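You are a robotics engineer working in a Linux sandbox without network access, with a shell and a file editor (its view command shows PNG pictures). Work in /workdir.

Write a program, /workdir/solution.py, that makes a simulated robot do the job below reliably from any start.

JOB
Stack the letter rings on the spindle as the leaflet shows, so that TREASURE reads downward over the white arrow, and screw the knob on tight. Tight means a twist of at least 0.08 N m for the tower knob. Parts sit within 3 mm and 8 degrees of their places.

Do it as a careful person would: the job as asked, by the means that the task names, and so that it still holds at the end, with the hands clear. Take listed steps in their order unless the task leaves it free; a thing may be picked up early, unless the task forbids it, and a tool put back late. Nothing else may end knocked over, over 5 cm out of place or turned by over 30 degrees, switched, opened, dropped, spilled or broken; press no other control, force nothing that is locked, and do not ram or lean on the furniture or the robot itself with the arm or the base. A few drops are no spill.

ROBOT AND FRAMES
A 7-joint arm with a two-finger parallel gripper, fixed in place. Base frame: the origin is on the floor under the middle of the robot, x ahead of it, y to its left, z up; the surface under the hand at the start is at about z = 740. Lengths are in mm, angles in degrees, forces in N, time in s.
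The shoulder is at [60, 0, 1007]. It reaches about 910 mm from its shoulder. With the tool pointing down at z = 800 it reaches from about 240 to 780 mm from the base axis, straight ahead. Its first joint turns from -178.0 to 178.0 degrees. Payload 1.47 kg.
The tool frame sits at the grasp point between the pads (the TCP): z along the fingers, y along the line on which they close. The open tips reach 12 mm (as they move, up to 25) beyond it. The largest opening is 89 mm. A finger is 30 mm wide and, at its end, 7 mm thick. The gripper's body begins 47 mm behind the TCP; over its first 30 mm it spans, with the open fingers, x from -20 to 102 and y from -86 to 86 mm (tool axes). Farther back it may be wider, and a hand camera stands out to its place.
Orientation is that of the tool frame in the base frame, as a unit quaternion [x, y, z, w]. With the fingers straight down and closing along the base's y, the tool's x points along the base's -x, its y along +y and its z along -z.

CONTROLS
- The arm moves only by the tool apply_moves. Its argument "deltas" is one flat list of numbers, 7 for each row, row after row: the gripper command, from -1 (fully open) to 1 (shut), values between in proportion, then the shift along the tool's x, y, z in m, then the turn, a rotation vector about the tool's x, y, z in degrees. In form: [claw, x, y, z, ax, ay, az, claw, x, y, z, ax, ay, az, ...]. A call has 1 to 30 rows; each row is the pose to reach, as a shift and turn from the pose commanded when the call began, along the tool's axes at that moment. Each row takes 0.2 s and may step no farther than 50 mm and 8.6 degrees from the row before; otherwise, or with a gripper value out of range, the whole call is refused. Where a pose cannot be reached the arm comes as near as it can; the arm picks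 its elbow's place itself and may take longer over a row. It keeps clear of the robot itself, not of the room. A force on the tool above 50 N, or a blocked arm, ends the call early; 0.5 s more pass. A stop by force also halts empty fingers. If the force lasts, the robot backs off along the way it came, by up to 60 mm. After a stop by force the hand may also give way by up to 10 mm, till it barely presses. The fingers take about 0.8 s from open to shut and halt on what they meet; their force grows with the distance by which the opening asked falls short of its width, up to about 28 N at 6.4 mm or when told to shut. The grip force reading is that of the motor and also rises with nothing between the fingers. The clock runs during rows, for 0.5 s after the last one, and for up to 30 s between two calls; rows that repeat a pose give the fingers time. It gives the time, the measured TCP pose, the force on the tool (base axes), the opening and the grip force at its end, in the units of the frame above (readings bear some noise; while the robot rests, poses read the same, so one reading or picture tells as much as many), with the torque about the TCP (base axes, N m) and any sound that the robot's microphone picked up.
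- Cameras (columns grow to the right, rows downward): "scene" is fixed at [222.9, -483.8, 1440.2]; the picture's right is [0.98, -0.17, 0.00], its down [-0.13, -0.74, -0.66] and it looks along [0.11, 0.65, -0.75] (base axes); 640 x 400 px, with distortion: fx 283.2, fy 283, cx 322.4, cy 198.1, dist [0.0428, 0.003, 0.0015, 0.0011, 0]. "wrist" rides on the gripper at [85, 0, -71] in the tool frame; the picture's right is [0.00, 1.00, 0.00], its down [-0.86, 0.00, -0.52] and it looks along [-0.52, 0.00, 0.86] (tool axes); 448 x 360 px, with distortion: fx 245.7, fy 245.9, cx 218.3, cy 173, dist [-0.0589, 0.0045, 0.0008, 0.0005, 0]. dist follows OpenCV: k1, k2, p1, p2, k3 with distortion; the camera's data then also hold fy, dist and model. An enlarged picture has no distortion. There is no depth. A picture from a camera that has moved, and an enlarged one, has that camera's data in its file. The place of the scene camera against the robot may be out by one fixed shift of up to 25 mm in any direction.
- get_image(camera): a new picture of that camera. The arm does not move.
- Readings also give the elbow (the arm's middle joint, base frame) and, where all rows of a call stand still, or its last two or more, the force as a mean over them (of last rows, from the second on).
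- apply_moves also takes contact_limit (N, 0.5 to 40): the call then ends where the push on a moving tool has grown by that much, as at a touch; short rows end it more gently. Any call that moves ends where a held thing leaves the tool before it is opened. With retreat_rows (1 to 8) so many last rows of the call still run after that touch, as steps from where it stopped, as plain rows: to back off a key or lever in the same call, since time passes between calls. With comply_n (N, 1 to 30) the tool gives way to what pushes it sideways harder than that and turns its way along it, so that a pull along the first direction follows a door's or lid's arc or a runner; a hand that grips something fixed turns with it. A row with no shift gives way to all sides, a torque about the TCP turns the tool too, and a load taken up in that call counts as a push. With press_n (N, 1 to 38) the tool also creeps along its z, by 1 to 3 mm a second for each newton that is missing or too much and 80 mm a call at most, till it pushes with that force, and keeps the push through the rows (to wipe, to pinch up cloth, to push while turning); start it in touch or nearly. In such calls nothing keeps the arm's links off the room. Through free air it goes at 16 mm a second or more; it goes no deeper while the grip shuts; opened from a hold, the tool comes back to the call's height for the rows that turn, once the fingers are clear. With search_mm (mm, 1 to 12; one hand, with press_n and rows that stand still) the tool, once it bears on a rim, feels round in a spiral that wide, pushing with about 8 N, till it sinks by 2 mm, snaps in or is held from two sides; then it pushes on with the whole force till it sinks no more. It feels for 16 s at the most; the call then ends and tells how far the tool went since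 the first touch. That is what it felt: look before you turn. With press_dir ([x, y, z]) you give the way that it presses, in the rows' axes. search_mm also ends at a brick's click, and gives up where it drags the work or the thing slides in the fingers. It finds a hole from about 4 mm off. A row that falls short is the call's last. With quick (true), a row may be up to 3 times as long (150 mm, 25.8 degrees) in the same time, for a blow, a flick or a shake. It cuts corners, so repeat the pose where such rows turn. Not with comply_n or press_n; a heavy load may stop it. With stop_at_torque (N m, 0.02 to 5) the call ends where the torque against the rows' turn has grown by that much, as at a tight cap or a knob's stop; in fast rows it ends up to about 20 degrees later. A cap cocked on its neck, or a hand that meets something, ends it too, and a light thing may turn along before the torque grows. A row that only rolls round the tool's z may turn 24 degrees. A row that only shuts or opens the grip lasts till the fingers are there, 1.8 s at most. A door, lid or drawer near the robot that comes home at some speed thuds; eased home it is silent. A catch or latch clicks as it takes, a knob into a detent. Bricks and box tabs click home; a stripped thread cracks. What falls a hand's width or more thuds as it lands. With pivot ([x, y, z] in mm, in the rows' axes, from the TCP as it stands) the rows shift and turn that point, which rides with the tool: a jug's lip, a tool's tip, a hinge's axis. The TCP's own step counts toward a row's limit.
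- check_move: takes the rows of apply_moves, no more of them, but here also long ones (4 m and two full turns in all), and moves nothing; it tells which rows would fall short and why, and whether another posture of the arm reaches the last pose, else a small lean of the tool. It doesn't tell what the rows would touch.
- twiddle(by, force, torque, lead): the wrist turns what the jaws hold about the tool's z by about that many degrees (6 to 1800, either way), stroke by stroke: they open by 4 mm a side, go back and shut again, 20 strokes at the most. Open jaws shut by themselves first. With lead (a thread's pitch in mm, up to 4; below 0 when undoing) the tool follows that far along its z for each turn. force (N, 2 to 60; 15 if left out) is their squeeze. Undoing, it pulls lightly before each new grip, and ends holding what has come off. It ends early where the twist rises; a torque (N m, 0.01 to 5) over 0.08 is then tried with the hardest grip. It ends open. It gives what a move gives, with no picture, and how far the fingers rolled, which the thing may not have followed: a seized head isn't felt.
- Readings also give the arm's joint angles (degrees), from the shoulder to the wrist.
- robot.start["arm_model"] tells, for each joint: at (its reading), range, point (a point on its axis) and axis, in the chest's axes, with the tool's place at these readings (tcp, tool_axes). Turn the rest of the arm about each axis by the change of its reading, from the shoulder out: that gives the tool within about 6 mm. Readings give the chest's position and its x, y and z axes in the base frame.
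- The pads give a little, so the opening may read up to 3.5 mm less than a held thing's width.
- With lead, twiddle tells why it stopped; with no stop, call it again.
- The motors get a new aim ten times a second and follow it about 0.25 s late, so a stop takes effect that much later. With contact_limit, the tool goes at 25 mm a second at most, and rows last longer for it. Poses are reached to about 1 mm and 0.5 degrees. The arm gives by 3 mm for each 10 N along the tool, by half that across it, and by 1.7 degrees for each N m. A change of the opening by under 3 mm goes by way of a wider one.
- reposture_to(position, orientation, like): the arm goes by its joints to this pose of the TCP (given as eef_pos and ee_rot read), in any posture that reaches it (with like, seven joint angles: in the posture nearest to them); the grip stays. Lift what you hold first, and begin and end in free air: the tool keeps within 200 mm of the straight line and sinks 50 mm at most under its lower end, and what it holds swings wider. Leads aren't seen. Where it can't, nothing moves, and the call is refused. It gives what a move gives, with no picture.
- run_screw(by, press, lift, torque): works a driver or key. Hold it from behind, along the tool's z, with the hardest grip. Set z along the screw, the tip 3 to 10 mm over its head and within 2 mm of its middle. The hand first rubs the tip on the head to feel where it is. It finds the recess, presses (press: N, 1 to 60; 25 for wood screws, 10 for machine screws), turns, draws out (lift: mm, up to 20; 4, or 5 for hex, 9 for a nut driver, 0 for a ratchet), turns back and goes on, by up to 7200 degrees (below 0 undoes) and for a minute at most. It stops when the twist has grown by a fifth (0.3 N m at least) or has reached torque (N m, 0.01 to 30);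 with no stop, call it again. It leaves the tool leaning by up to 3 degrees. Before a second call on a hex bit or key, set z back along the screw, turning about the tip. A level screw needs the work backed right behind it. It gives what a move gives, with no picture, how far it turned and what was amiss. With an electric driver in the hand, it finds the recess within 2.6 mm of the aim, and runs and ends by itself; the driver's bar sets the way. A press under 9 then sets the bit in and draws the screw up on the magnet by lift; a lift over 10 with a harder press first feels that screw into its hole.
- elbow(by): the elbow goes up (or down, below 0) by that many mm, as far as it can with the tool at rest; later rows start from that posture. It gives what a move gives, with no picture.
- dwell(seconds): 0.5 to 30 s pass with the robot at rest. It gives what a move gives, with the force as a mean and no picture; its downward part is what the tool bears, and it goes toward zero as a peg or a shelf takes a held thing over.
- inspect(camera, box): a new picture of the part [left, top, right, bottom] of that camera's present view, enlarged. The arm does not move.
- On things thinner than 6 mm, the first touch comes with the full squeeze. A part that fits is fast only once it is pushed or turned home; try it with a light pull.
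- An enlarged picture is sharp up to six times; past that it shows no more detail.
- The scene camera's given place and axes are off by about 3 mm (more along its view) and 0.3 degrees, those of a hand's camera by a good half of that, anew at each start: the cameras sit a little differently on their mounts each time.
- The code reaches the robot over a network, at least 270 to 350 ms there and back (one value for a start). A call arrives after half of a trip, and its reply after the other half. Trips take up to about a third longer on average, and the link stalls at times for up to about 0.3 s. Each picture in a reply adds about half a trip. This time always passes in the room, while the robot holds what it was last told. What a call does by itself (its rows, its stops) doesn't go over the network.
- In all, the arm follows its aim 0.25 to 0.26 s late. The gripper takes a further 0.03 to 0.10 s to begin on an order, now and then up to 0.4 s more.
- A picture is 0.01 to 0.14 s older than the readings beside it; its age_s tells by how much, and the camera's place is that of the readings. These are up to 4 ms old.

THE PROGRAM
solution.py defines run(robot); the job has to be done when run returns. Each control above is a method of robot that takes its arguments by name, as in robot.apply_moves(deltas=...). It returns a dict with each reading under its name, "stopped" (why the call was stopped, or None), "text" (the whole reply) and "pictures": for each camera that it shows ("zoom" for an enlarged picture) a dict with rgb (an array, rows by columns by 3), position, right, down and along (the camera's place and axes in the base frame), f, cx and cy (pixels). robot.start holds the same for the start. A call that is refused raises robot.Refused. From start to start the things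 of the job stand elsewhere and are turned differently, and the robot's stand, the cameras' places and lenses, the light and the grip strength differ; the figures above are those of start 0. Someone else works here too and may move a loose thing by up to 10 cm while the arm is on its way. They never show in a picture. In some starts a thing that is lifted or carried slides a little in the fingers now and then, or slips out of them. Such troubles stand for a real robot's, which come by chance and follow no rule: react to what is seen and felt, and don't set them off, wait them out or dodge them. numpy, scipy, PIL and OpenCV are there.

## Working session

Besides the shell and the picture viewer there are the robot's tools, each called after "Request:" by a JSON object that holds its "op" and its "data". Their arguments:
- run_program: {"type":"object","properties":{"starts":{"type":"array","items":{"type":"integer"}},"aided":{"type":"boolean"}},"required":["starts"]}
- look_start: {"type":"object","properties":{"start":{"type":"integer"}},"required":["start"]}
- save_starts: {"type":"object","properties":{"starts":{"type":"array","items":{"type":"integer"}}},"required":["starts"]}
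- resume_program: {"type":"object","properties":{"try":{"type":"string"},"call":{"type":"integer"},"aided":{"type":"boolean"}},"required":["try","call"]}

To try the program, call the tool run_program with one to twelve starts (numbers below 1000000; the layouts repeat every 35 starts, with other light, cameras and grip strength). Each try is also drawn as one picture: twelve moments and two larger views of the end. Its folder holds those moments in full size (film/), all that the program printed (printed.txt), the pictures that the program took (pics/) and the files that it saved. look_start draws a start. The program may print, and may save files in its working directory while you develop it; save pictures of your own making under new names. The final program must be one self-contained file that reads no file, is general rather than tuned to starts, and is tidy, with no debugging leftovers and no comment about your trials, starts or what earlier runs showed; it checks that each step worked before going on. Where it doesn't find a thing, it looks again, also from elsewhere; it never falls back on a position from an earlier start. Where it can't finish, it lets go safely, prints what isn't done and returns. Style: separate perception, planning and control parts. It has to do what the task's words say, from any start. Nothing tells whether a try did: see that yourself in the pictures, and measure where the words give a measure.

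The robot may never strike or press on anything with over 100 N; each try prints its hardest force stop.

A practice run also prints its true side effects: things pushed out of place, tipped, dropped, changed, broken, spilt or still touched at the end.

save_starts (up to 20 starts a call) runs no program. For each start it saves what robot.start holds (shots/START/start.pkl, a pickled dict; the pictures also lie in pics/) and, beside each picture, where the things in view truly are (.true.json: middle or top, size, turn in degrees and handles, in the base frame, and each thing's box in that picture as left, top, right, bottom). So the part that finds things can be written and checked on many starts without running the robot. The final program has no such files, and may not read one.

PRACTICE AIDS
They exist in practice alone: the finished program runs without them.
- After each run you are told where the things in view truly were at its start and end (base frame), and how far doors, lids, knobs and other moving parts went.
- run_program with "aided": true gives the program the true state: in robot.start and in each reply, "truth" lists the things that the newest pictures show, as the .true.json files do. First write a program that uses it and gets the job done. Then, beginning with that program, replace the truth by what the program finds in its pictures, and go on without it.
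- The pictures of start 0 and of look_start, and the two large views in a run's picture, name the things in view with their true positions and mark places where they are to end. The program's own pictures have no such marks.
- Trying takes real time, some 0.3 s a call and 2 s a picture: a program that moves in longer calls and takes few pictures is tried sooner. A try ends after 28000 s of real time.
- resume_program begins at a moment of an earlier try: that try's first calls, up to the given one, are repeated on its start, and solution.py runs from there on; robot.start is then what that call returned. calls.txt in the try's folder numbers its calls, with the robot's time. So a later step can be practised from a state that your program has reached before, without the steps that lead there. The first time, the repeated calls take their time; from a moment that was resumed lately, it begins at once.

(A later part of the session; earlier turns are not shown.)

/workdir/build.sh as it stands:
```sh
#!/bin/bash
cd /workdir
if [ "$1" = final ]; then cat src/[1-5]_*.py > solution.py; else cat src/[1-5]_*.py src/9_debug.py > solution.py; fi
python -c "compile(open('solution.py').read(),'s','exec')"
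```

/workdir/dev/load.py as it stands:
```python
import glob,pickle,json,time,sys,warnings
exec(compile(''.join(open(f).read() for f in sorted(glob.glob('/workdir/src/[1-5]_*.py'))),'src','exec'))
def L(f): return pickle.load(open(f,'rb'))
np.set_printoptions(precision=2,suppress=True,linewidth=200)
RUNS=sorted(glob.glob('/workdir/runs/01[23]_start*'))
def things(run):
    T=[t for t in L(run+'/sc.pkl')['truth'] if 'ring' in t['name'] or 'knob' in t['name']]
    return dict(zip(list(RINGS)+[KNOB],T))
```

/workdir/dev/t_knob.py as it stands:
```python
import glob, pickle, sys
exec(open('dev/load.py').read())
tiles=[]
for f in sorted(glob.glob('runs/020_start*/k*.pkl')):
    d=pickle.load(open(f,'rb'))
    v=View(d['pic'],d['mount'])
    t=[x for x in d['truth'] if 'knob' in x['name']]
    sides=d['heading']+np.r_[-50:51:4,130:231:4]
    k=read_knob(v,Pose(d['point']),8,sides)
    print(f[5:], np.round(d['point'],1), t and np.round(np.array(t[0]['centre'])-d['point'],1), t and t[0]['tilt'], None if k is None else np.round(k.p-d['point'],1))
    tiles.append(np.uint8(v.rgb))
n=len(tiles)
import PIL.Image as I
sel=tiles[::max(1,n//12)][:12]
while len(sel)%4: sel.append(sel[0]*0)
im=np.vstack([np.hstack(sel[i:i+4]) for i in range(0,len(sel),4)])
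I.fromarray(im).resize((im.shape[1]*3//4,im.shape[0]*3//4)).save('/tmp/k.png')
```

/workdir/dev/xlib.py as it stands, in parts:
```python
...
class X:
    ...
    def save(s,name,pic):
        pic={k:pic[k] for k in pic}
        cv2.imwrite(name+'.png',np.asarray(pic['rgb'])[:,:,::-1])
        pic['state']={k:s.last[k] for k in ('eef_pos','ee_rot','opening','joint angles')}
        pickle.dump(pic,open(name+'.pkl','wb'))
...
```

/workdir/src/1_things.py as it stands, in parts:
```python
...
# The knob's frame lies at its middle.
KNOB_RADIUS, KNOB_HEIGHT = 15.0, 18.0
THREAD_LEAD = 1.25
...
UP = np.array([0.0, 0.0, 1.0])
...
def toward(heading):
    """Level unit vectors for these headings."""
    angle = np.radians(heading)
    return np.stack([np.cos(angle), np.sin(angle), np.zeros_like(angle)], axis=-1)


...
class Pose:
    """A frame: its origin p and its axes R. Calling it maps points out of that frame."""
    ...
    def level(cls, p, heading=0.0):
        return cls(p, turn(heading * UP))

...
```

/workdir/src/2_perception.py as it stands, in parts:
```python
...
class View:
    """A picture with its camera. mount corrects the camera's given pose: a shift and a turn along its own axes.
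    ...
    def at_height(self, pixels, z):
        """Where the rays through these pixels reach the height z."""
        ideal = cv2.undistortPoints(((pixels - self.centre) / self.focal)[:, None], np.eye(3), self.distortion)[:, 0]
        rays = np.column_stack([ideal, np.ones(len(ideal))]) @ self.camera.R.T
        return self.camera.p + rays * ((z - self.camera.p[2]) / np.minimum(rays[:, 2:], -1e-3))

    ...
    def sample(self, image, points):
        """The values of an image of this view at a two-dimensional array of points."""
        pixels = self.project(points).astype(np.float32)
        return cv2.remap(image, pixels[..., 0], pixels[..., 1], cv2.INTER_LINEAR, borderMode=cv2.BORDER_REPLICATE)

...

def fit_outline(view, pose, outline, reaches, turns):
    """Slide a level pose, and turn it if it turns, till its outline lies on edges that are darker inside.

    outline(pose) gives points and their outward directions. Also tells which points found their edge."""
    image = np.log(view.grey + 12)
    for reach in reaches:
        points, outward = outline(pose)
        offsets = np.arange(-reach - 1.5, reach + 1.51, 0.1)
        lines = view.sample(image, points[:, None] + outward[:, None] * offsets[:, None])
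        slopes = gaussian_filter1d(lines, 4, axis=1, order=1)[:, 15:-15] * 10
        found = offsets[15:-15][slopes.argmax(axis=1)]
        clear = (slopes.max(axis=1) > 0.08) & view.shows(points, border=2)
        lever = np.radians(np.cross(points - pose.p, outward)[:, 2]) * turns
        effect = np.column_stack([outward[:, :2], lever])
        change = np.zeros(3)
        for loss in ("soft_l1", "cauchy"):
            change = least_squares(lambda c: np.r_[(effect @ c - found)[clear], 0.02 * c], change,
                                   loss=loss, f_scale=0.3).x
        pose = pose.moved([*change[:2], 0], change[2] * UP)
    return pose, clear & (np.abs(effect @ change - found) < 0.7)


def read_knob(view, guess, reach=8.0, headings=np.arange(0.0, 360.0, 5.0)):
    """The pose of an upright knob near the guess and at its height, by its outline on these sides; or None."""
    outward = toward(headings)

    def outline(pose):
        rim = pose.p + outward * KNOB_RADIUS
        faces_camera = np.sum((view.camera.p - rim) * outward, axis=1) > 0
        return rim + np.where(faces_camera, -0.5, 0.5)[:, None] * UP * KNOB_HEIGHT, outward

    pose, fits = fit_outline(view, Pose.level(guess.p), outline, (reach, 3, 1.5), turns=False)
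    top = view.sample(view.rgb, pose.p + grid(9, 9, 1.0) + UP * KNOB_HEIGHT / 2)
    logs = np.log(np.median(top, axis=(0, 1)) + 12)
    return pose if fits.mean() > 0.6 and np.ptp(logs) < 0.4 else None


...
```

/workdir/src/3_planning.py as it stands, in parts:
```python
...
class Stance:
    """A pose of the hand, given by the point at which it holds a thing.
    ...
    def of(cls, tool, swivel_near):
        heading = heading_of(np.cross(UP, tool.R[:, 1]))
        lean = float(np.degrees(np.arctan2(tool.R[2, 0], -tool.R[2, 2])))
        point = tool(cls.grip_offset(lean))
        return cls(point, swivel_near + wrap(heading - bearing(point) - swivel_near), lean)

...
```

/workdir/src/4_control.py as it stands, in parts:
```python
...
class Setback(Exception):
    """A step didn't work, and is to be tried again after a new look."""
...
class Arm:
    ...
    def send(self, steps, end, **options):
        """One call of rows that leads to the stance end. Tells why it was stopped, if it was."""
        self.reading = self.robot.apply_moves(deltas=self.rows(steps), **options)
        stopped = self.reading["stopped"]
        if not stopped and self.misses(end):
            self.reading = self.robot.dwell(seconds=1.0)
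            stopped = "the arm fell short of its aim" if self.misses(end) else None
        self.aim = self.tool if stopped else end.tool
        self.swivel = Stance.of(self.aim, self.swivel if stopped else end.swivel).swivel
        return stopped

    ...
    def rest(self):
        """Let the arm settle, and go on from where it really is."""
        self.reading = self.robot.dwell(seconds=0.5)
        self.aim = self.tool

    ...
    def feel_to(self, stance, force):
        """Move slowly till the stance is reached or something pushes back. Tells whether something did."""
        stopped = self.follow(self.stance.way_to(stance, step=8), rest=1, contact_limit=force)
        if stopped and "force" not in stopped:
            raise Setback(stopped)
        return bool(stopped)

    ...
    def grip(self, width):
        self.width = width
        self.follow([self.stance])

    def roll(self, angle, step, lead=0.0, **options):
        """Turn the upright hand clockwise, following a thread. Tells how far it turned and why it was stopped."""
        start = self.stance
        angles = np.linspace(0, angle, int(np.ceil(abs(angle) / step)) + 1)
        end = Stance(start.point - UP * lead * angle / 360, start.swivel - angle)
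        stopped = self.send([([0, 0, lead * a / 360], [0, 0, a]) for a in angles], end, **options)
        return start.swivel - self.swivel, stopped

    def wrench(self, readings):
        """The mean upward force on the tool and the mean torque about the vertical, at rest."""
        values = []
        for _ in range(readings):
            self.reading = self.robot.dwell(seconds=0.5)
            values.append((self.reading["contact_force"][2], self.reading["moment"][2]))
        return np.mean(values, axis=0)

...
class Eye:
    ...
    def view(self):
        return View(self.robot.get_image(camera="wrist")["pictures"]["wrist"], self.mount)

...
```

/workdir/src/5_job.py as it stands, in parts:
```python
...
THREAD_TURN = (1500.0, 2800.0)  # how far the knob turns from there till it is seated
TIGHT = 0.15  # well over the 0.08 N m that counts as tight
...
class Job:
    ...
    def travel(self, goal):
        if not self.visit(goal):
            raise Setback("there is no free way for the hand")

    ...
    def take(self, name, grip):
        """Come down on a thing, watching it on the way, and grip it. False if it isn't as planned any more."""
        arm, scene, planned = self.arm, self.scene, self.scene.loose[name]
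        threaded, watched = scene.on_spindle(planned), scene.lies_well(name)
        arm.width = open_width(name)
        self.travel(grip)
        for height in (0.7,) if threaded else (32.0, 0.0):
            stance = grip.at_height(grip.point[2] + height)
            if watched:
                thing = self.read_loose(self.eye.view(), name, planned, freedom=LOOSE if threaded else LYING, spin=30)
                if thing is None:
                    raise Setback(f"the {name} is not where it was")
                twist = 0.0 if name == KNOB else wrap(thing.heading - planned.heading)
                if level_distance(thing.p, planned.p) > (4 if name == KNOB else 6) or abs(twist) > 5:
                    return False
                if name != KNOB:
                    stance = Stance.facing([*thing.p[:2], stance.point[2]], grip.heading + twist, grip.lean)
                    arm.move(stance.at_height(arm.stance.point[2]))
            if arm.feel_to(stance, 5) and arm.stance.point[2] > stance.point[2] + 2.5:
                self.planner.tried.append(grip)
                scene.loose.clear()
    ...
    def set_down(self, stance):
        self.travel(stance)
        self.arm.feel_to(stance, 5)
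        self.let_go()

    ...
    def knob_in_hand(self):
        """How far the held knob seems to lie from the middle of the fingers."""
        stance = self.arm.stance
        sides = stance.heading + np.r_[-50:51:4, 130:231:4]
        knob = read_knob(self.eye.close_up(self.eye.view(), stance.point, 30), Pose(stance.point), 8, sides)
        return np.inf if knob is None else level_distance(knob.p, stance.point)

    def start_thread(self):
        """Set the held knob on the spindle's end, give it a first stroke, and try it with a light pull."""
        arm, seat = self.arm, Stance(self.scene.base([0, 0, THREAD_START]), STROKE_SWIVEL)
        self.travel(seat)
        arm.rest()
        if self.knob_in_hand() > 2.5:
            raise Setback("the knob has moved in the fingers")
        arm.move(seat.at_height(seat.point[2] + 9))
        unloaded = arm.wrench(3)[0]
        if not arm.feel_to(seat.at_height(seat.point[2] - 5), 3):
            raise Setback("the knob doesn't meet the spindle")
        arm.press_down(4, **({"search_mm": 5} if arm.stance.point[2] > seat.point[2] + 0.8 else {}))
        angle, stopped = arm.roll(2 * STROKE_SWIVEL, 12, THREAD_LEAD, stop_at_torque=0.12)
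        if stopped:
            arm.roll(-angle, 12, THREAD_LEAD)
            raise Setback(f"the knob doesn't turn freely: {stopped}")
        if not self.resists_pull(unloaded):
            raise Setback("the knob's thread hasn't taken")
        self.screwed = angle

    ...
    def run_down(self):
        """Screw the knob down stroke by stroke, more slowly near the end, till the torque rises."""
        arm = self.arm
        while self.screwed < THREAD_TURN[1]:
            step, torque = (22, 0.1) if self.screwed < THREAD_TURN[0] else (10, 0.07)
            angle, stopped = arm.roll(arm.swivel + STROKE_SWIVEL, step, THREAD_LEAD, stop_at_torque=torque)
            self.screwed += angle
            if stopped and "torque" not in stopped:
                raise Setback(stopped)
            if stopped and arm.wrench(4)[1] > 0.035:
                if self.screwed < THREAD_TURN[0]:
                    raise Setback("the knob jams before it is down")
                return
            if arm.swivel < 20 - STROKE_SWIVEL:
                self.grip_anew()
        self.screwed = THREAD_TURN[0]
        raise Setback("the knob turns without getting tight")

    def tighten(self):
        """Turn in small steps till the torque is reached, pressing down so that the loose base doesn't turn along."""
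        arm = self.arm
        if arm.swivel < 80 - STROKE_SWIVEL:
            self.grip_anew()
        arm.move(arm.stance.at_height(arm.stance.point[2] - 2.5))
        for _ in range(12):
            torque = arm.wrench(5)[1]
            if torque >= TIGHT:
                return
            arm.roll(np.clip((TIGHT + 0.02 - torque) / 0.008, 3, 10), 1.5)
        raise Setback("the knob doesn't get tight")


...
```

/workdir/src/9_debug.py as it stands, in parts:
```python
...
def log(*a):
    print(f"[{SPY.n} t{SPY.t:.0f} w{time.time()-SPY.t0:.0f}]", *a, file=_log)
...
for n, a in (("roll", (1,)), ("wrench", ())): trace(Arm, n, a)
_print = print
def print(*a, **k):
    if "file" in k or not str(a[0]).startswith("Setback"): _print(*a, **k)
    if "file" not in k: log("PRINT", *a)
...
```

View /tmp/a.png

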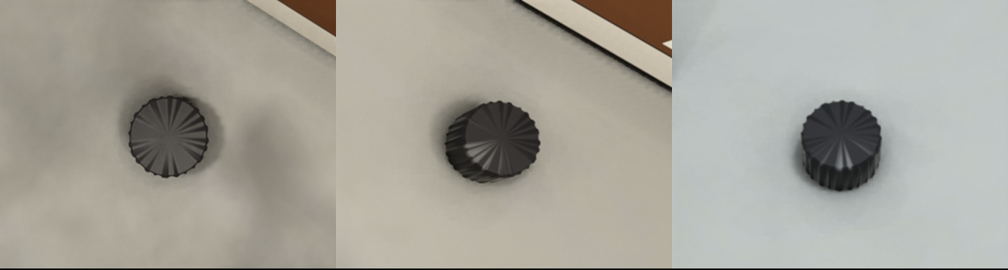

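```bash
cd /workdir && cat > dev/t_knob2.py <<'EOF'
exec(open('dev/load.py').read())
def resid(view,pose,headings):
    outward=toward(headings); rim=pose.p+outward*KNOB_RADIUS
    fc=np.sum((view.camera.p-rim)*outward,axis=1)>0
    pts=rim+np.where(fc,-.5,.5)[:,None]*UP*KNOB_HEIGHT
    image=np.log(view.grey+12); offs=np.arange(-6.5,6.51,.1)
    lines=view.sample(image,pts[:,None]+outward[:,None]*offs[:,None])
    sl=gaussian_filter1d(lines,4,axis=1,order=1)[:,15:-15]*10
    return offs[15:-15][sl.argmax(axis=1)], sl.max(axis=1)
np.set_printoptions(precision=1,linewidth=250)
for f in sorted(glob.glob('runs/020_start*/k*.pkl'))[::3]:
    d=L(f); v=View(d['pic'],d['mount'])
    t=[x for x in d['truth'] if 'knob' in x['name']][0]
    r,s=resid(v,Pose(d['point']),d['heading']+np.r_[-50:51:10,130:231:10])
    print(f[5:],r)
import PIL.Image as I
for n in ('051','055','059','062'):
    j=json.load(open(f'runs/020_start13/pics/{n}_zoom.json')); j['rgb']=np.array(I.open(f'runs/020_start13/pics/{n}_zoom.png'))[...,:3]
    v=View(j); r,s=resid(v,Pose([711,450.4,749]),np.arange(0,360,15.)); print(n,np.array(j['position'])-[711,450,749],r, read_knob(v,Pose([711,450.4,749]),10))
EOF
python dev/t_knob2.py
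```

```text
020_start11/k1.pkl [ 0.7  0.7  0.8  1.   0.9  4.2  0.2  1.3  0.9  1.1  1.3 -2.  -2.2 -2.4 -2.7 -2.7 -2.9 -2.8 -2.7 -2.8 -2.6 -2.6]
020_start2/k1.pkl [-1.1 -3.2 -0.9 -1.2 -0.8 -1.2  4.1 -1.1 -1.3 -1.5 -0.3 -0.5 -0.4 -0.3 -0.4 -0.3 -0.5 -0.5 -0.4 -0.7 -0.8 -0.4]
020_start3/k1.pkl [-1.  -0.5 -0.7 -1.2 -0.6  5.  -1.2 -0.9 -0.8 -0.7 -0.6 -0.8 -0.7 -0.8 -0.6 -0.6 -0.6 -0.4 -0.4 -0.4 -0.4 -0.5]
020_start4/k2.pkl [-0.6  0.7  1.   0.5  1.1  1.   3.2  0.5  1.1 -0.6  0.4 -2.2 -2.6 -2.7 -2.9 -3.  -3.  -2.9 -2.8 -2.8 -2.4 -2.4]
020_start4/k5.pkl [-1.2 -2.2 -0.8 -1.5 -1.   0.4  0.4 -1.1 -1.3 -0.7 -2.1 -0.1 -0.   0.1  0.1  0.2  0.3  0.2  0.2  0.1 -0.   0.1]
020_start6/k3.pkl [-1.9 -0.6 -1.6 -1.3 -0.6 -0.4  1.8 -0.7 -0.8 -0.3 -1.9 -1.  -1.1 -1.2 -1.3 -1.2 -1.2 -1.4 -1.2 -1.5 -1.5 -1.4]
020_start6/k6.pkl [-1.7  0.1 -1.5 -0.4  0.3  3.1  2.7  0.4  0.4  0.4  0.7 -0.7 -1.2 -1.2 -1.4 -1.5 -1.5 -1.6 -1.6 -1.7 -1.7 -1.6]
020_start7/k1.pkl [ 0.1 -0.4 -0.1 -0.5  0.4  1.3 -1.  -0.7 -0.5 -1.7 -0.5 -1.4 -1.2 -1.2 -1.3 -1.2 -1.  -1.1 -1.  -0.9 -0.8 -0.6]
051 [ 14.7  10.2 289.6] [ 1.7  1.9  1.7  1.3  1.4  0.5  0.3 -0.3 -0.7 -0.8 -1.1 -1.5 -1.3 -1.4 -1.3 -1.5 -1.3 -0.9 -0.4 -0.2  0.4  0.7  1.   1.3] <__main__.Pose object at 0x7f364f5c3830>
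055 [-123.6   84.7  288.6] [ 2.5  2.6  2.3  1.5  1.4  0.1 -0.8 -1.9 -2.4 -2.9 -3.  -3.3 -3.1 -3.4 -3.  -2.  -1.5 -1.4 -0.7  0.2  0.7  1.1  1.6  2. ] <__main__.Pose object at 0x7f364f5c3f50>
059 [-137.1  -94.1  290.2] [ 1.5  2.   2.2  1.6  1.6  0.7  0.3 -0.3 -0.4 -1.1 -1.9 -2.8 -2.6 -3.1 -2.8 -3.1 -3.  -2.7 -2.  -0.7  0.2  0.4  0.8  1.1] <__main__.Pose object at 0x7f364f5c3a10>
062 [  36.  -143.5  289.1] [ 4.1  1.5  1.6  1.4  1.4  0.6  0.6 -0.1 -0.5 -0.4 -0.7 -1.3 -1.1 -1.2 -1.4 -1.6 -1.8 -2.1 -1.5 -1.6 -1.1 -0.6  0.2  0.4] <__main__.Pose object at 0x7f364f5c3b90>
```

```bash
cd /workdir && python - <<'EOF'
import re
p='src/2_perception.py'; s=open(p).read()
s=s.replace('''def fit_outline(view, pose, outline, reaches, turns):''','''def fit_outline(view, pose, outline, reaches, turns, tolerance=0.7):''')
s=s.replace("return pose, clear & (np.abs(effect @ change - found) < 0.7)","return pose, clear & (np.abs(effect @ change - found) < tolerance)")
s=s.replace('''        faces_camera = np.sum((view.camera.p - rim) * outward, axis=1) > 0
        return rim + np.where(faces_camera, -0.5, 0.5)[:, None] * UP * KNOB_HEIGHT, outward

    pose, fits = fit_outline(view, Pose.level(guess.p), outline, (reach, 3, 1.5), turns=False)''','''        near = np.sum((view.camera.p - rim) * outward, axis=1) > 0
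        return rim + np.where(near, -1, 1)[:, None] * UP * (KNOB_HEIGHT / 2 - KNOB_BEVEL), outward

    pose, fits = fit_outline(view, Pose.level(guess.p), outline, (reach, 3, 1.5), turns=False, tolerance=1.0)''')
open(p,'w').write(s)
p='src/1_things.py'; s=open(p).read()
s=s.replace("KNOB_RADIUS, KNOB_HEIGHT = 15.0, 18.0","KNOB_RADIUS, KNOB_HEIGHT, KNOB_BEVEL = 15.0, 18.0, 0.8")
open(p,'w').write(s)
EOF
python dev/t_knob.py; cat > /tmp/t.py <<'EOF'
exec(open('dev/load.py').read())
import PIL.Image as I
for f in sorted(glob.glob('runs/020_start13/pics/*_zoom.json'))[18:40]:
    j=json.load(open(f)); j['rgb']=np.array(I.open(f[:-4]+'png'))[...,:3]
    v=View(j); k=read_knob(v,Pose([711,450.4,749]),10); print(f[-13:],np.array(j['position'])-[711,450,749], k and k.p)
EOF
python /tmp/t.py
```

```text
020_start11/k1.pkl [ 594.6 -200.1  906. ] [-0.6  1.1  0. ] 0 [-1.3  1.4  0. ]
020_start11/k2.pkl [ 593.5 -199.4  906.4] [ 0.5 -0.6 -0.4] 0 [-0.   0.3  0. ]
020_start11/k3.pkl [ 597.9 -199.9  909.3] [-0.9  1.9  1.7] 0 [-0.4  0.   0. ]
020_start2/k1.pkl [ 595.  -199.7  907.5] [-0.  -0.3  0.5] 0 [ 0.1 -0.5  0. ]
020_start2/k2.pkl [ 596.  -200.4  907.1] [ 0.   1.4 -0.1] 1 [-1.   1.2  0. ]
020_start2/k3.pkl [ 596.4 -199.6  908.2] [ 0.6 -0.4  0.8] 0 [ 0.6 -1.7  0. ]
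020_start3/k1.pkl [595.2 100.2 906.4] [-0.2 -0.2  0.6] 0 [ 0.4 -0.1  0. ]
020_start3/k2.pkl [595.3  99.8 906.7] [-1.3  1.2  1.3] 0 [ 0.3 -0.1  0. ]
020_start4/k1.pkl [593.9 252.5 906.6] [0.1 0.5 0.4] 0 [ 0.3 -0.1  0. ]
020_start4/k2.pkl [595.  251.8 905.9] [-1.   0.2 -0.9] 0 [-1.9  0.4  0. ]
020_start4/k3.pkl [593.4 251.9 905. ] [0.6 0.1 1. ] 0 [ 1.9 -0.7  0. ]
020_start4/k4.pkl [595.7 250.8 909.2] [ 0.3  0.2 -1.2] 0 [-1.7  0.6  0. ]
020_start4/k5.pkl [595.4 251.1 907.7] [ 0.6 -0.1  1.3] 0 [ 1.1 -0.3  0. ]
020_start6/k1.pkl [ 645.1 -149.6  906.5] [ 0.9 -0.4 -0.5] 0 [ 0.1 -0.7  0. ]
020_start6/k2.pkl [ 644.5 -150.6  907.6] [ 0.5 -0.4  0.4] 0 [ 0.4 -1.1  0. ]
020_start6/k3.pkl [ 645.3 -150.5  907.1] [ 0.7 -0.5 -1.1] 0 [-0.4  0.1  0. ]
020_start6/k4.pkl [ 644.9 -149.9  907.4] [ 0.1 -0.1 -0.4] 0 [-0.2 -0.1  0. ]
020_start6/k5.pkl [ 645.6 -150.6  906.9] [ 0.4 -0.4 -0.9] 1 [-0.6  0.5  0. ]
020_start6/k6.pkl [ 645.1 -150.4  907.8] [-1.1  1.4  0.2] 0 [-0.8  0.2  0. ]
020_start6/k7.pkl [ 645.2 -150.3  908.3] [-0.2  0.3  0.7] 0 [-0.1 -0.6  0. ]
020_start6/k8.pkl [ 645.4 -150.7  907.3] [ 0.6 -0.3  0.7] 0 [ 0.4 -1.3  0. ]
020_start7/k1.pkl [596.1 299.2 908.5] [-0.1 -0.2 -0.5] 0 [-0.1  0.4  0. ]
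020_start7/k2.pkl [598.  302.9 906.3] [2.  0.1 1.7] 0 [ 4.4 -0.4  0. ]
020_start7/k3.pkl [598.1 302.9 907. ] [-0.1  0.1  1. ] 0 [1.2 0.1 0. ]
051_zoom.json [ 14.7  10.2 289.6] [712.55 450.72 749.  ]
055_zoom.json [-123.6   84.7  288.6] [713.85 450.24 749.  ]
059_zoom.json [-137.1  -94.1  290.2] [713.32 451.44 749.  ]
062_zoom.json [  36.  -143.5  289.1] [712.18 451.5  749.  ]
067_zoom.json [ 16.    4.6 289.5] [712.66 450.12 749.  ]
071_zoom.json [ 15.1   5.2 163.4] None
076_zoom.json [ -99.2 -146.5  289.3] None
080_zoom.json [ 15.8   5.3 378.8] [712.59 449.72 749.  ]
083_zoom.json [ 15.2   4.2 288.8] [712.55 449.94 749.  ]
087_zoom.json [-122.9   84.5  288.8] [713.64 450.25 749.  ]
091_zoom.json [-137.2  -95.   290.7] [713.35 451.41 749.  ]
098_zoom.json [  36.1 -146.1  290.1] [711.99 451.66 749.  ]
102_zoom.json [ 15.8   4.5 288.8] [712.47 450.16 749.  ]
106_zoom.json [ 15.7   4.5 162.4] None
110_zoom.json [ -99.8 -147.7  288.4] None
114_zoom.json [ 14.3   5.4 378.2] [712.73 449.86 749.  ]
118_zoom.json [ 14.6   4.5 289.2] [712.36 450.08 749.  ]
121_zoom.json [-124.8   86.4  288.7] [713.97 450.26 749.  ]
124_zoom.json [-136.4  -93.9  289.7] [713.5  451.48 749.  ]
128_zoom.json [  36.1 -144.3  288.7] [712.01 451.33 749.  ]
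132_zoom.json [ 13.9   5.4 288.9] [712.98 449.99 749.  ]
135_zoom.json [ 15.    4.7 163.2] [714.04 450.52 749.  ]
```

```bash
cd /workdir && cat > /tmp/t.py <<'EOF'
exec(open('dev/load.py').read())
import PIL.Image as I
im=I.new('RGB',(448*2,360))
for i,n in enumerate(('071','135')):
    f=f'runs/020_start13/pics/{n}_zoom.json'
    im.paste(I.open(f[:-4]+'png'),(448*i,0))
im.save('/tmp/a.png')
EOF
python /tmp/t.py
```

```text
(no output)
```

View /tmp/a.png

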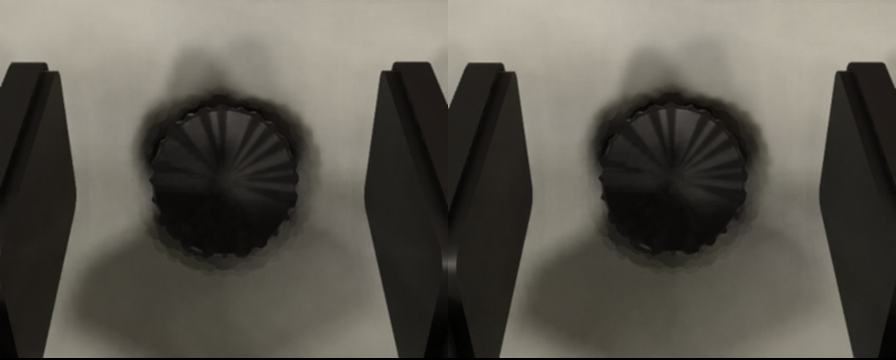

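```bash
cd /workdir && grep -n "roll\|wrench\|STOP" runs/020_start2/log.txt | tail -32 | cut -c1-190; grep -n "roll\|wrench\|STOP" runs/020_start4/log.txt | tail -14 | cut -c1-190
```

```text
146:[294 t646 w1398] roll 250.530 -> (1.459, stopped in row 3: the torque grew by the amount asked; the commanded pose is now the measured one) 
147:[298 t653 w1406] wrench -> [ 0.12 -0.07] 
148:[299 t654 w1409] STOP stopped in row 3: the torque grew by the amount asked; the commanded p [597.4, -199.3, 902.2] [-0.1, 0.4, 0.0] [0.03, -0.04, -0.11] 29.2
149:[299 t654 w1409] roll 249.071 -> (1.463, stopped in row 3: the torque grew by the amount asked; the commanded pose is now the measured one) 
150:[303 t661 w1417] wrench -> [-0.15 -0.03] 
151:[304 t663 w1420] STOP stopped in row 3: the torque grew by the amount asked; the commanded p [597.4, -199.3, 902.2] [-0.4, 0.4, -0.5] [0.03, 0.0, -0.1] 29.2
152:[304 t663 w1420] roll 247.608 -> (1.383, stopped in row 3: the torque grew by the amount asked; the commanded pose is now the measured one) 
153:[308 t669 w1429] wrench -> [ 0.12 -0.  ] 
154:[309 t671 w1433] STOP stopped in row 3: the torque grew by the amount asked; the commanded p [597.4, -199.2, 902.2] [-0.5, 0.1, 0.8] [-0.01, -0.03, -0.11] 29.2
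155:[309 t671 w1433] roll 246.225 -> (1.306, stopped in row 3: the torque grew by the amount asked; the commanded pose is now the measured one) 
156:[313 t678 w1441] wrench -> [-0.4  -0.06] 
157:[314 t680 w1444] STOP stopped in row 3: the torque grew by the amount asked; the commanded p [597.3, -199.0, 902.1] [-0.3, 0.3, -0.4] [0.01, 0.03, -0.1] 29.2
158:[314 t680 w1444] roll 244.919 -> (2.453, stopped in row 3: the torque grew by the amount asked; the commanded pose is now the measured one) 
159:[318 t686 w1453] wrench -> [-0.07  0.  ] 
160:[319 t688 w1456] STOP stopped in row 3: the torque grew by the amount asked; the commanded p [597.2, -199.0, 902.1] [0.2, 0.4, -1.4] [-0.01, -0.04, -0.09] 29.2
161:[319 t688 w1456] roll 242.467 -> (0.891, stopped in row 3: the torque grew by the amount asked; the commanded pose is now the measured one) 
162:[323 t694 w1465] wrench -> [-0.03 -0.03] 
163:[324 t696 w1468] STOP stopped in row 3: the torque grew by the amount asked; the commanded p [597.2, -198.8, 902.0] [-0.4, 0.6, 0.4] [0.01, -0.04, -0.14] 29.2
164:[324 t696 w1468] roll 241.575 -> (1.970, stopped in row 3: the torque grew by the amount asked; the commanded pose is now the measured one) 
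165:[328 t703 w1477] wrench -> [0.05 0.01] 
166:[329 t704 w1480] STOP stopped in row 3: the torque grew by the amount asked; the commanded p [597.1, -198.7, 902.0] [-0.3, 1.1, -0.9] [0.0, 0.01, -0.15] 29.2
167:[329 t704 w1480] roll 239.605 -> (1.475, stopped in row 3: the torque grew by the amount asked; the commanded pose is now the measured one) 
168:[333 t712 w1490] wrench -> [-0.02  0.02] 
169:[334 t713 w1492] STOP stopped in row 3: the torque grew by the amount asked; the commanded p [597.1, -198.6, 901.9] [-1.1, 0.2, 0.3] [0.01, -0.02, -0.15] 29.2
170:[334 t713 w1492] roll 238.129 -> (1.156, stopped in row 3: the torque grew by the amount asked; the commanded pose is now the measured one) 
171:[338 t720 w1501] wrench -> [ 0.02 -0.02] 
172:[339 t721 w1503] STOP stopped in row 3: the torque grew by the amount asked; the commanded p [597.0, -198.2, 902.1] [-1.0, 1.4, -0.8] [0.01, -0.01, -0.07] 29.2
173:[339 t721 w1503] roll 236.973 -> (0.105, stopped in row 3: the torque grew by the amount asked; the commanded pose is now the measured one) 
174:[343 t728 w1512] wrench -> [-0.75  0.05] 
175:[349 t738 w1525] wrench -> [2.92 0.07] 
176:[350 t740 w1530] roll 10.000 -> (10.000, None) 
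177:[355 t749 w1543] wrench -> [2.76 0.31] 
154:[318 t745 w1524] roll 263.163 -> (1.318, stopped in row 3: the torque grew by the amount asked; the commanded pose is now the measured one) 
155:[322 t752 w1533] wrench -> [-0.3  -0.02] 
156:[323 t754 w1535] STOP stopped in row 3: the torque grew by the amount asked; the commanded p [593.7, 255.0, 900.9] [-0.2, 0.9, -0.6] [-0.02, 0.02, -0.08] 29.1
157:[323 t754 w1535] roll 261.845 -> (1.204, stopped in row 3: the torque grew by the amount asked; the commanded pose is now the measured one) 
158:[327 t760 w1543] wrench -> [0.2  0.03] 
159:[328 t762 w1546] STOP stopped in row 3: the torque grew by the amount asked; the commanded p [593.7, 255.0, 900.8] [-0.3, 0.9, 0.1] [-0.01, 0.03, -0.06] 29.1
160:[328 t762 w1546] roll 260.641 -> (0.835, stopped in row 3: the torque grew by the amount asked; the commanded pose is now the measured one) 
161:[332 t769 w1555] wrench -> [ 0.25 -0.02] 
162:[333 t770 w1557] STOP stopped in row 3: the torque grew by the amount asked; the commanded p [593.7, 255.0, 900.8] [-1.3, -0.3, 0.6] [0.02, 0.01, -0.05] 29.1
163:[333 t770 w1557] roll 259.806 -> (0.723, stopped in row 3: the torque grew by the amount asked; the commanded pose is now the measured one) 
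164:[337 t777 w1566] wrench -> [0.28 0.05] 
165:[343 t787 w1578] wrench -> [3.16 0.03] 
166:[344 t790 w1583] roll 10.000 -> (10.000, None) 
167:[349 t799 w1597] wrench -> [2.66 0.23] 
```

```bash
cd /workdir && for s in 2 3 4 6 7 11; do echo == $s; grep -E "roll|wrench|STOP|SOUND|REFUS" runs/020_start$s/log.txt | grep -v "roll -" | awk '/torque grew/{f=1} f' | sed 's/stopped in row/row/; s/: the torque grew by the amount asked; the commanded p[a-z ]*//; s/ w[0-9]*\]/]/' | (head -9; echo ...; tail -5) | cut -c1-110; grep -c "STOP.*torque" runs/020_start$s/log.txt; done; grep -il crack runs/*/log.txt
```

```text
== 2
[207 t494] STOP row 23: the torque grew by the amount asked; the commanded  [597.0, -198.2, 897.8] [-0.2, 0.0,
[207 t494] roll 280.000 -> (-160.398, row 23) 
[211 t500] wrench -> [-0.38 -0.03] 
[212 t500] REFUSED apply_moves deltas must be a list of 7 to 210 entries
[224 t529] STOP row 3[597.4, -199.6, 902.4] [2.2, -0.1, 0.4] [-0.01, 0.11, -0.09] 30.0
[224 t529] roll 280.000 -> (2.031, row 3) 
[228 t536] wrench -> [0.5  0.02] 
[229 t537] STOP row 3[597.5, -199.6, 902.4] [0.0, 0.4, -0.3] [0.02, 0.02, -0.1] 30.0
[229 t537] roll 277.969 -> (4.322, row 3) 
...
[339 t721] roll 236.973 -> (0.105, row 3) 
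[343 t728] wrench -> [-0.75  0.05] 
[349 t738] wrench -> [2.92 0.07] 
[350 t740] roll 10.000 -> (10.000, None) 
[355 t749] wrench -> [2.76 0.31] 
25
== 3
[227 t561] STOP row 23: the torque grew by the amount asked; the commanded  [591.8, 99.6, 898.0] [-0.1, 0.4, -
[227 t561] roll 280.000 -> (-163.086, row 23) 
[231 t569] wrench -> [ 0.03 -0.05] 
[232 t569] REFUSED apply_moves deltas must be a list of 7 to 210 entries
[244 t599] STOP row 3[592.1, 99.2, 901.2] [0.1, 1.6, 0.2] [0.01, 0.01, -0.08] 29.6
[244 t599] roll 280.000 -> (1.164, row 3) 
[248 t606] wrench -> [ 0.12 -0.09] 
[249 t608] STOP row 3[592.1, 99.2, 901.2] [0.3, 1.1, -0.4] [-0.02, 0.03, -0.05] 29.6
[249 t608] roll 278.836 -> (2.140, row 3) 
...
[414 t891] roll 225.899 -> (1.568, row 3) 
[418 t898] wrench -> [-0.    0.05] 
[424 t908] wrench -> [2.96 0.02] 
[425 t911] roll 10.000 -> (10.000, None) 
[430 t920] wrench -> [4.44 0.39] 
36
== 4
[266 t651] STOP row 23: the torque grew by the amount asked; the commanded  [593.8, 255.4, 899.1] [1.7, 0.5, -
[266 t651] roll 280.000 -> (-153.950, row 23) 
[270 t658] wrench -> [ 0.15 -0.07] 
[271 t658] REFUSED apply_moves deltas must be a list of 7 to 210 entries
[283 t687] STOP row 3[594.1, 254.8, 901.1] [-0.2, 0.7, 0.7] [0.0, 0.02, -0.1] 29.3
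[283 t687] roll 280.000 -> (3.100, row 3) 
[287 t693] wrench -> [-0.02 -0.08] 
[288 t695] STOP row 3[594.2, 254.8, 901.1] [0.6, -0.4, -0.3] [0.04, 0.02, -0.05] 29.3
[288 t695] roll 276.900 -> (4.408, row 3) 
...
12
== 6
[439 t1020] STOP row 21: the torque grew by the amount asked; the commanded  [646.0, -149.8, 898.0] [1.0, 2.2,
[439 t1020] roll 280.000 -> (-175.775, row 21) 
[443 t1027] wrench -> [ 0.05 -0.08] 
[444 t1027] REFUSED apply_moves deltas must be a list of 7 to 210 entries
[456 t1055] STOP row 3[645.8, -149.4, 901.9] [-0.2, 0.7, -0.1] [0.04, -0.04, -0.04] 30.0
[456 t1055] roll 280.000 -> (2.929, row 3) 
[460 t1061] wrench -> [-0.03 -0.05] 
[461 t1063] STOP row 3[645.8, -149.4, 901.8] [-0.3, -0.3, -1.3] [-0.01, 0.0, -0.06] 30.0
[461 t1063] roll 277.071 -> (2.362, row 3) 
...
21
== 7
[190 t464] STOP row 22: the torque grew by the amount asked; the commanded  [595.2, 299.3, 897.5] [-0.2, -2.3,
[190 t464] roll 280.000 -> (-173.070, row 22) 
[194 t471] wrench -> [ 0.25 -0.09] 
[195 t471] REFUSED apply_moves deltas must be a list of 7 to 210 entries
[207 t501] STOP row 3[595.8, 299.2, 900.9] [0.2, 0.5, -0.6] [0.05, 0.02, -0.07] 29.8
[207 t501] roll 280.000 -> (1.927, row 3) 
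[211 t508] wrench -> [ 0.17 -0.03] 
[212 t509] STOP row 3[595.8, 299.2, 900.9] [-0.6, 0.7, -0.4] [0.05, 0.01, -0.06] 29.8
[212 t509] roll 278.073 -> (1.509, row 3) 
...
17
== 11
[215 t531] STOP row 21: the torque grew by the amount asked; the commanded  [595.8, -199.2, 900.2] [3.6, 0.6, 
[215 t531] roll 280.000 -> (-177.615, row 21) 
[219 t538] wrench -> [ 0.6  -0.05] 
[220 t538] REFUSED apply_moves deltas must be a list of 7 to 210 entries
[232 t568] STOP row 3[595.7, -198.6, 900.9] [0.8, -0.4, 0.0] [-0.01, -0.01, -0.09] 30.1
[232 t568] roll 280.000 -> (3.665, row 3) 
[236 t575] wrench -> [-0.1 -0.1] 
[237 t576] STOP row 3[595.8, -198.6, 900.9] [-0.1, 0.5, 0.3] [0.02, 0.02, -0.09] 30.1
[237 t576] roll 276.335 -> (3.567, row 3) 
...
24
```

```bash
cd /workdir && grep -l twiddle runs/*/calls.txt; for r in $(grep -l twiddle runs/*/calls.txt | head -8); do d=$(dirname $r); echo == $d; grep -i -A1 "twiddle\|rolled\|twist" $d/printed.txt $d/log.txt 2>/dev/null | cut -c1-330 | head -8; done
```

```text
runs/007_start0/calls.txt
== runs/007_start0
runs/007_start0/printed.txt:fingers rolled: 1130.0
runs/007_start0/printed.txt-strokes: 7
--
runs/007_start0/printed.txt:fingers rolled: 880.0
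runs/007_start0/printed.txt-strokes: 6
--
runs/007_start0/printed.txt:fingers rolled: 135.0
runs/007_start0/printed.txt-strokes: 3
```

```bash
cd /workdir && cut -c1-260 runs/007_start0/printed.txt | grep -v "^joint\|^elbow\|^chest\|^ee_rot" | tail -45; grep -n "twiddle" runs/007_start0/solution.py
```

```text
STOP stopped in row 5: the force on the tool changed by as much as was asked; the commanded pose now lies on the row's line, as far along as the tool got
cmd [594.7 199.6 909.1] t 223.2 pos [594.7, 199.6, 909.1] rerr [0. 0. 0.] F [-1.0, -2.6, 0.4] M [-0.07, 0.03, -0.03] op 29.6 28.1 q [43.5, 24.6, -27.2, 97.1, 12.3, 61.5, -47.5]
TRUTH [([595.0, 200.0, 772.0], -84.0, 0), ([595.0, 200.0, 785.0], -90.0, 0), ([595.0, 200.0, 798.0], -76.0, 0), ([595.0, 200.0, 811.0], -90.0, 0), ([595.0, 200.0, 824.0], -90.0, 0), ([595.0, 200.0, 837.0], -90.0, 0), ([595.0, 200.0, 850.0], -90.0, 0), ([595.0,
t: 288.0
eef_pos: [595.0, 199.6, 905.3]
contact_force: [-0.4, -1.0, 0.5]
mean force: [-0.15, -0.05, 0.06]
moment: [-0.02, 0.01, -0.02]
opening: 44.7
finger_force: 0.1
fingers rolled: 1130.0
strokes: 7
TRUTH [([595.0, 200.0, 772.0], -84.0, 0), ([595.0, 200.0, 785.0], -90.0, 0), ([595.0, 200.0, 798.0], -76.0, 0), ([595.0, 200.0, 811.0], -90.0, 0), ([595.0, 200.0, 824.0], -90.0, 0), ([595.0, 200.0, 837.0], -90.0, 0), ([595.0, 200.0, 850.0], -90.0, 0), ([595.0,
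t: 351.2
eef_pos: [594.5, 199.7, 903.2]
contact_force: [0.0, 0.3, -0.5]
mean force: [0.0, -0.08, 0.11]
moment: [0.02, 0.0, 0.01]
opening: 44.7
finger_force: 0.1
fingers rolled: 880.0
strokes: 6
TRUTH [([595.0, 200.0, 772.0], -84.0, 0), ([595.0, 200.0, 785.0], -90.0, 0), ([595.0, 200.0, 798.0], -76.0, 0), ([595.0, 200.0, 811.0], -90.0, 0), ([595.0, 200.0, 824.0], -90.0, 0), ([595.0, 200.0, 837.0], -90.0, 0), ([595.0, 200.0, 850.0], -90.0, 0), ([595.0,
t: 376.0
eef_pos: [594.6, 199.8, 902.3]
contact_force: [0.3, -0.5, 0.0]
mean force: [0.07, -0.1, 0.01]
moment: [0.01, 0.04, 0.01]
opening: 44.5
finger_force: 0.1
fingers rolled: 135.0
strokes: 3
stopped: the twist at the wrist rose to the torque asked for
TRUTH [([594.0, 201.0, 772.0], -92.0, 0), ([595.0, 200.0, 785.0], -98.0, 0), ([595.0, 200.0, 798.0], -84.0, 0), ([594.0, 200.0, 811.0], -98.0, 0), ([594.0, 200.0, 824.0], -98.0, 0), ([594.0, 200.0, 837.0], -98.0, 0), ([594.0, 201.0, 850.0], -98.0, 0), ([594.0,
t: 388.1
eef_pos: [594.0, 199.2, 902.3]
contact_force: [0.4, -0.4, 0.0]
mean force: [-0.09, 0.09, 0.03]
moment: [0.01, 0.0, 0.01]
opening: 44.5
finger_force: 0.0
fingers rolled: 2.0
strokes: 2
stopped: the twist at the wrist rose to the torque asked for
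TRUTH [([593.0, 201.0, 772.0], -98.0, 0), ([594.0, 201.0, 785.0], -105.0, 0), ([594.0, 201.0, 798.0], -91.0, 0), ([593.0, 201.0, 811.0], -105.0, 0), ([593.0, 201.0, 824.0], -105.0, 0), ([593.0, 201.0, 837.0], -105.0, 0), ([594.0, 201.0, 850.0], -105.0, 0), ([5
118:        r=robot.twiddle(by=1800,force=15,torque=0.15,lead=1.25); print(r['text']); x.last=r; x.sync()
```

```bash
cd /workdir && python - <<'EOF'
def sub(p,a,b):
    s=open(p).read(); assert s.count(a)==1,(p,a,s.count(a)); open(p,'w').write(s.replace(a,b))
sub('src/2_perception.py',"fits.mean() > 0.6 and np.ptp","fits.mean() > 0.4 and np.ptp")
sub('src/4_control.py',"self.swivel = Stance.of(self.aim, self.swivel if stopped else end.swivel).swivel","self.swivel = Stance.of(self.aim, (self.swivel + end.swivel) / 2 if stopped else end.swivel).swivel")
J='src/5_job.py'
sub(J,'''            stance = grip.at_height(grip.point[2] + height)
            if watched:''','''            stance = grip.at_height(grip.point[2] + height)
            arm.rest()
            if watched:''')
sub(J,'''                if thing is None:
                    raise Setback(f"the {name} is not where it was")''','''                if thing is None:
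                    self.planner.tried.append(grip)
                    raise Setback(f"the {name} is not where it was")''')
sub(J,'''        self.travel(stance)
        self.arm.feel_to(stance, 5)''','''        self.travel(stance)
        self.arm.rest()
        self.arm.feel_to(stance, 5)''')
sub(J,'''        self.travel(grip)
        if arm.feel_to(grip, 5):
            raise Setback("the hand touched something on its way down")''','''        self.travel(grip)
        arm.rest()
        if arm.feel_to(grip, 5):
            raise Setback("the hand touched something on its way down")''')
sub(J,"if self.knob_in_hand() > 2.5:","if self.knob_in_hand() > 3.5:")
sub(J,'''(22, 0.1) if self.screwed < THREAD_TURN[0] else (10, 0.07)''','''(22, 0.1) if self.screwed < THREAD_TURN[0] else (10, 0.06)''')
sub(J,'''            if stopped and arm.wrench(4)[1] > 0.035:''','''            if stopped and self.torque_after(5) > 0.035:''')
sub(J,'''    def tighten(self):''','''    def torque_after(self, angle):
        """Turn the knob a little farther, and tell the torque with which it resists."""
        self.arm.roll(angle, 1.5)
        return self.arm.wrench(5)[1]

    def tighten(self):''')
sub(J,'''        for _ in range(12):
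            torque = arm.wrench(5)[1]
            if torque >= TIGHT:
                return
            arm.roll(np.clip((TIGHT + 0.02 - torque) / 0.008, 3, 10), 1.5)
        raise Setback("the knob doesn't get tight")''','''        if not any(self.torque_after(3) >= TIGHT for _ in range(18)):
            raise Setback("the knob doesn't get tight")''')
sub('src/9_debug.py','''_print = print''','''_ta = Job.torque_after
def _after(self, angle):
    r = _ta(self, angle)
    if SPY.truth:
        self.eye.view(); log("torque_after", angle, f"{r:.3f} screwed {self.screwed:.0f}", [(t["name"][:12], t["centre"][2], t["yaw"]) for t in SPY.truth if "knob" in t["name"] or "base" in t["name"] or t["centre"][2] > 860])
    else: log("torque_after", angle, f"{r:.3f} screwed {self.screwed:.0f}")
    return r
Job.torque_after = _after
_print = print''')
EOF
./build.sh && python dev/t_knob.py | grep -c None
```

```text
0
```

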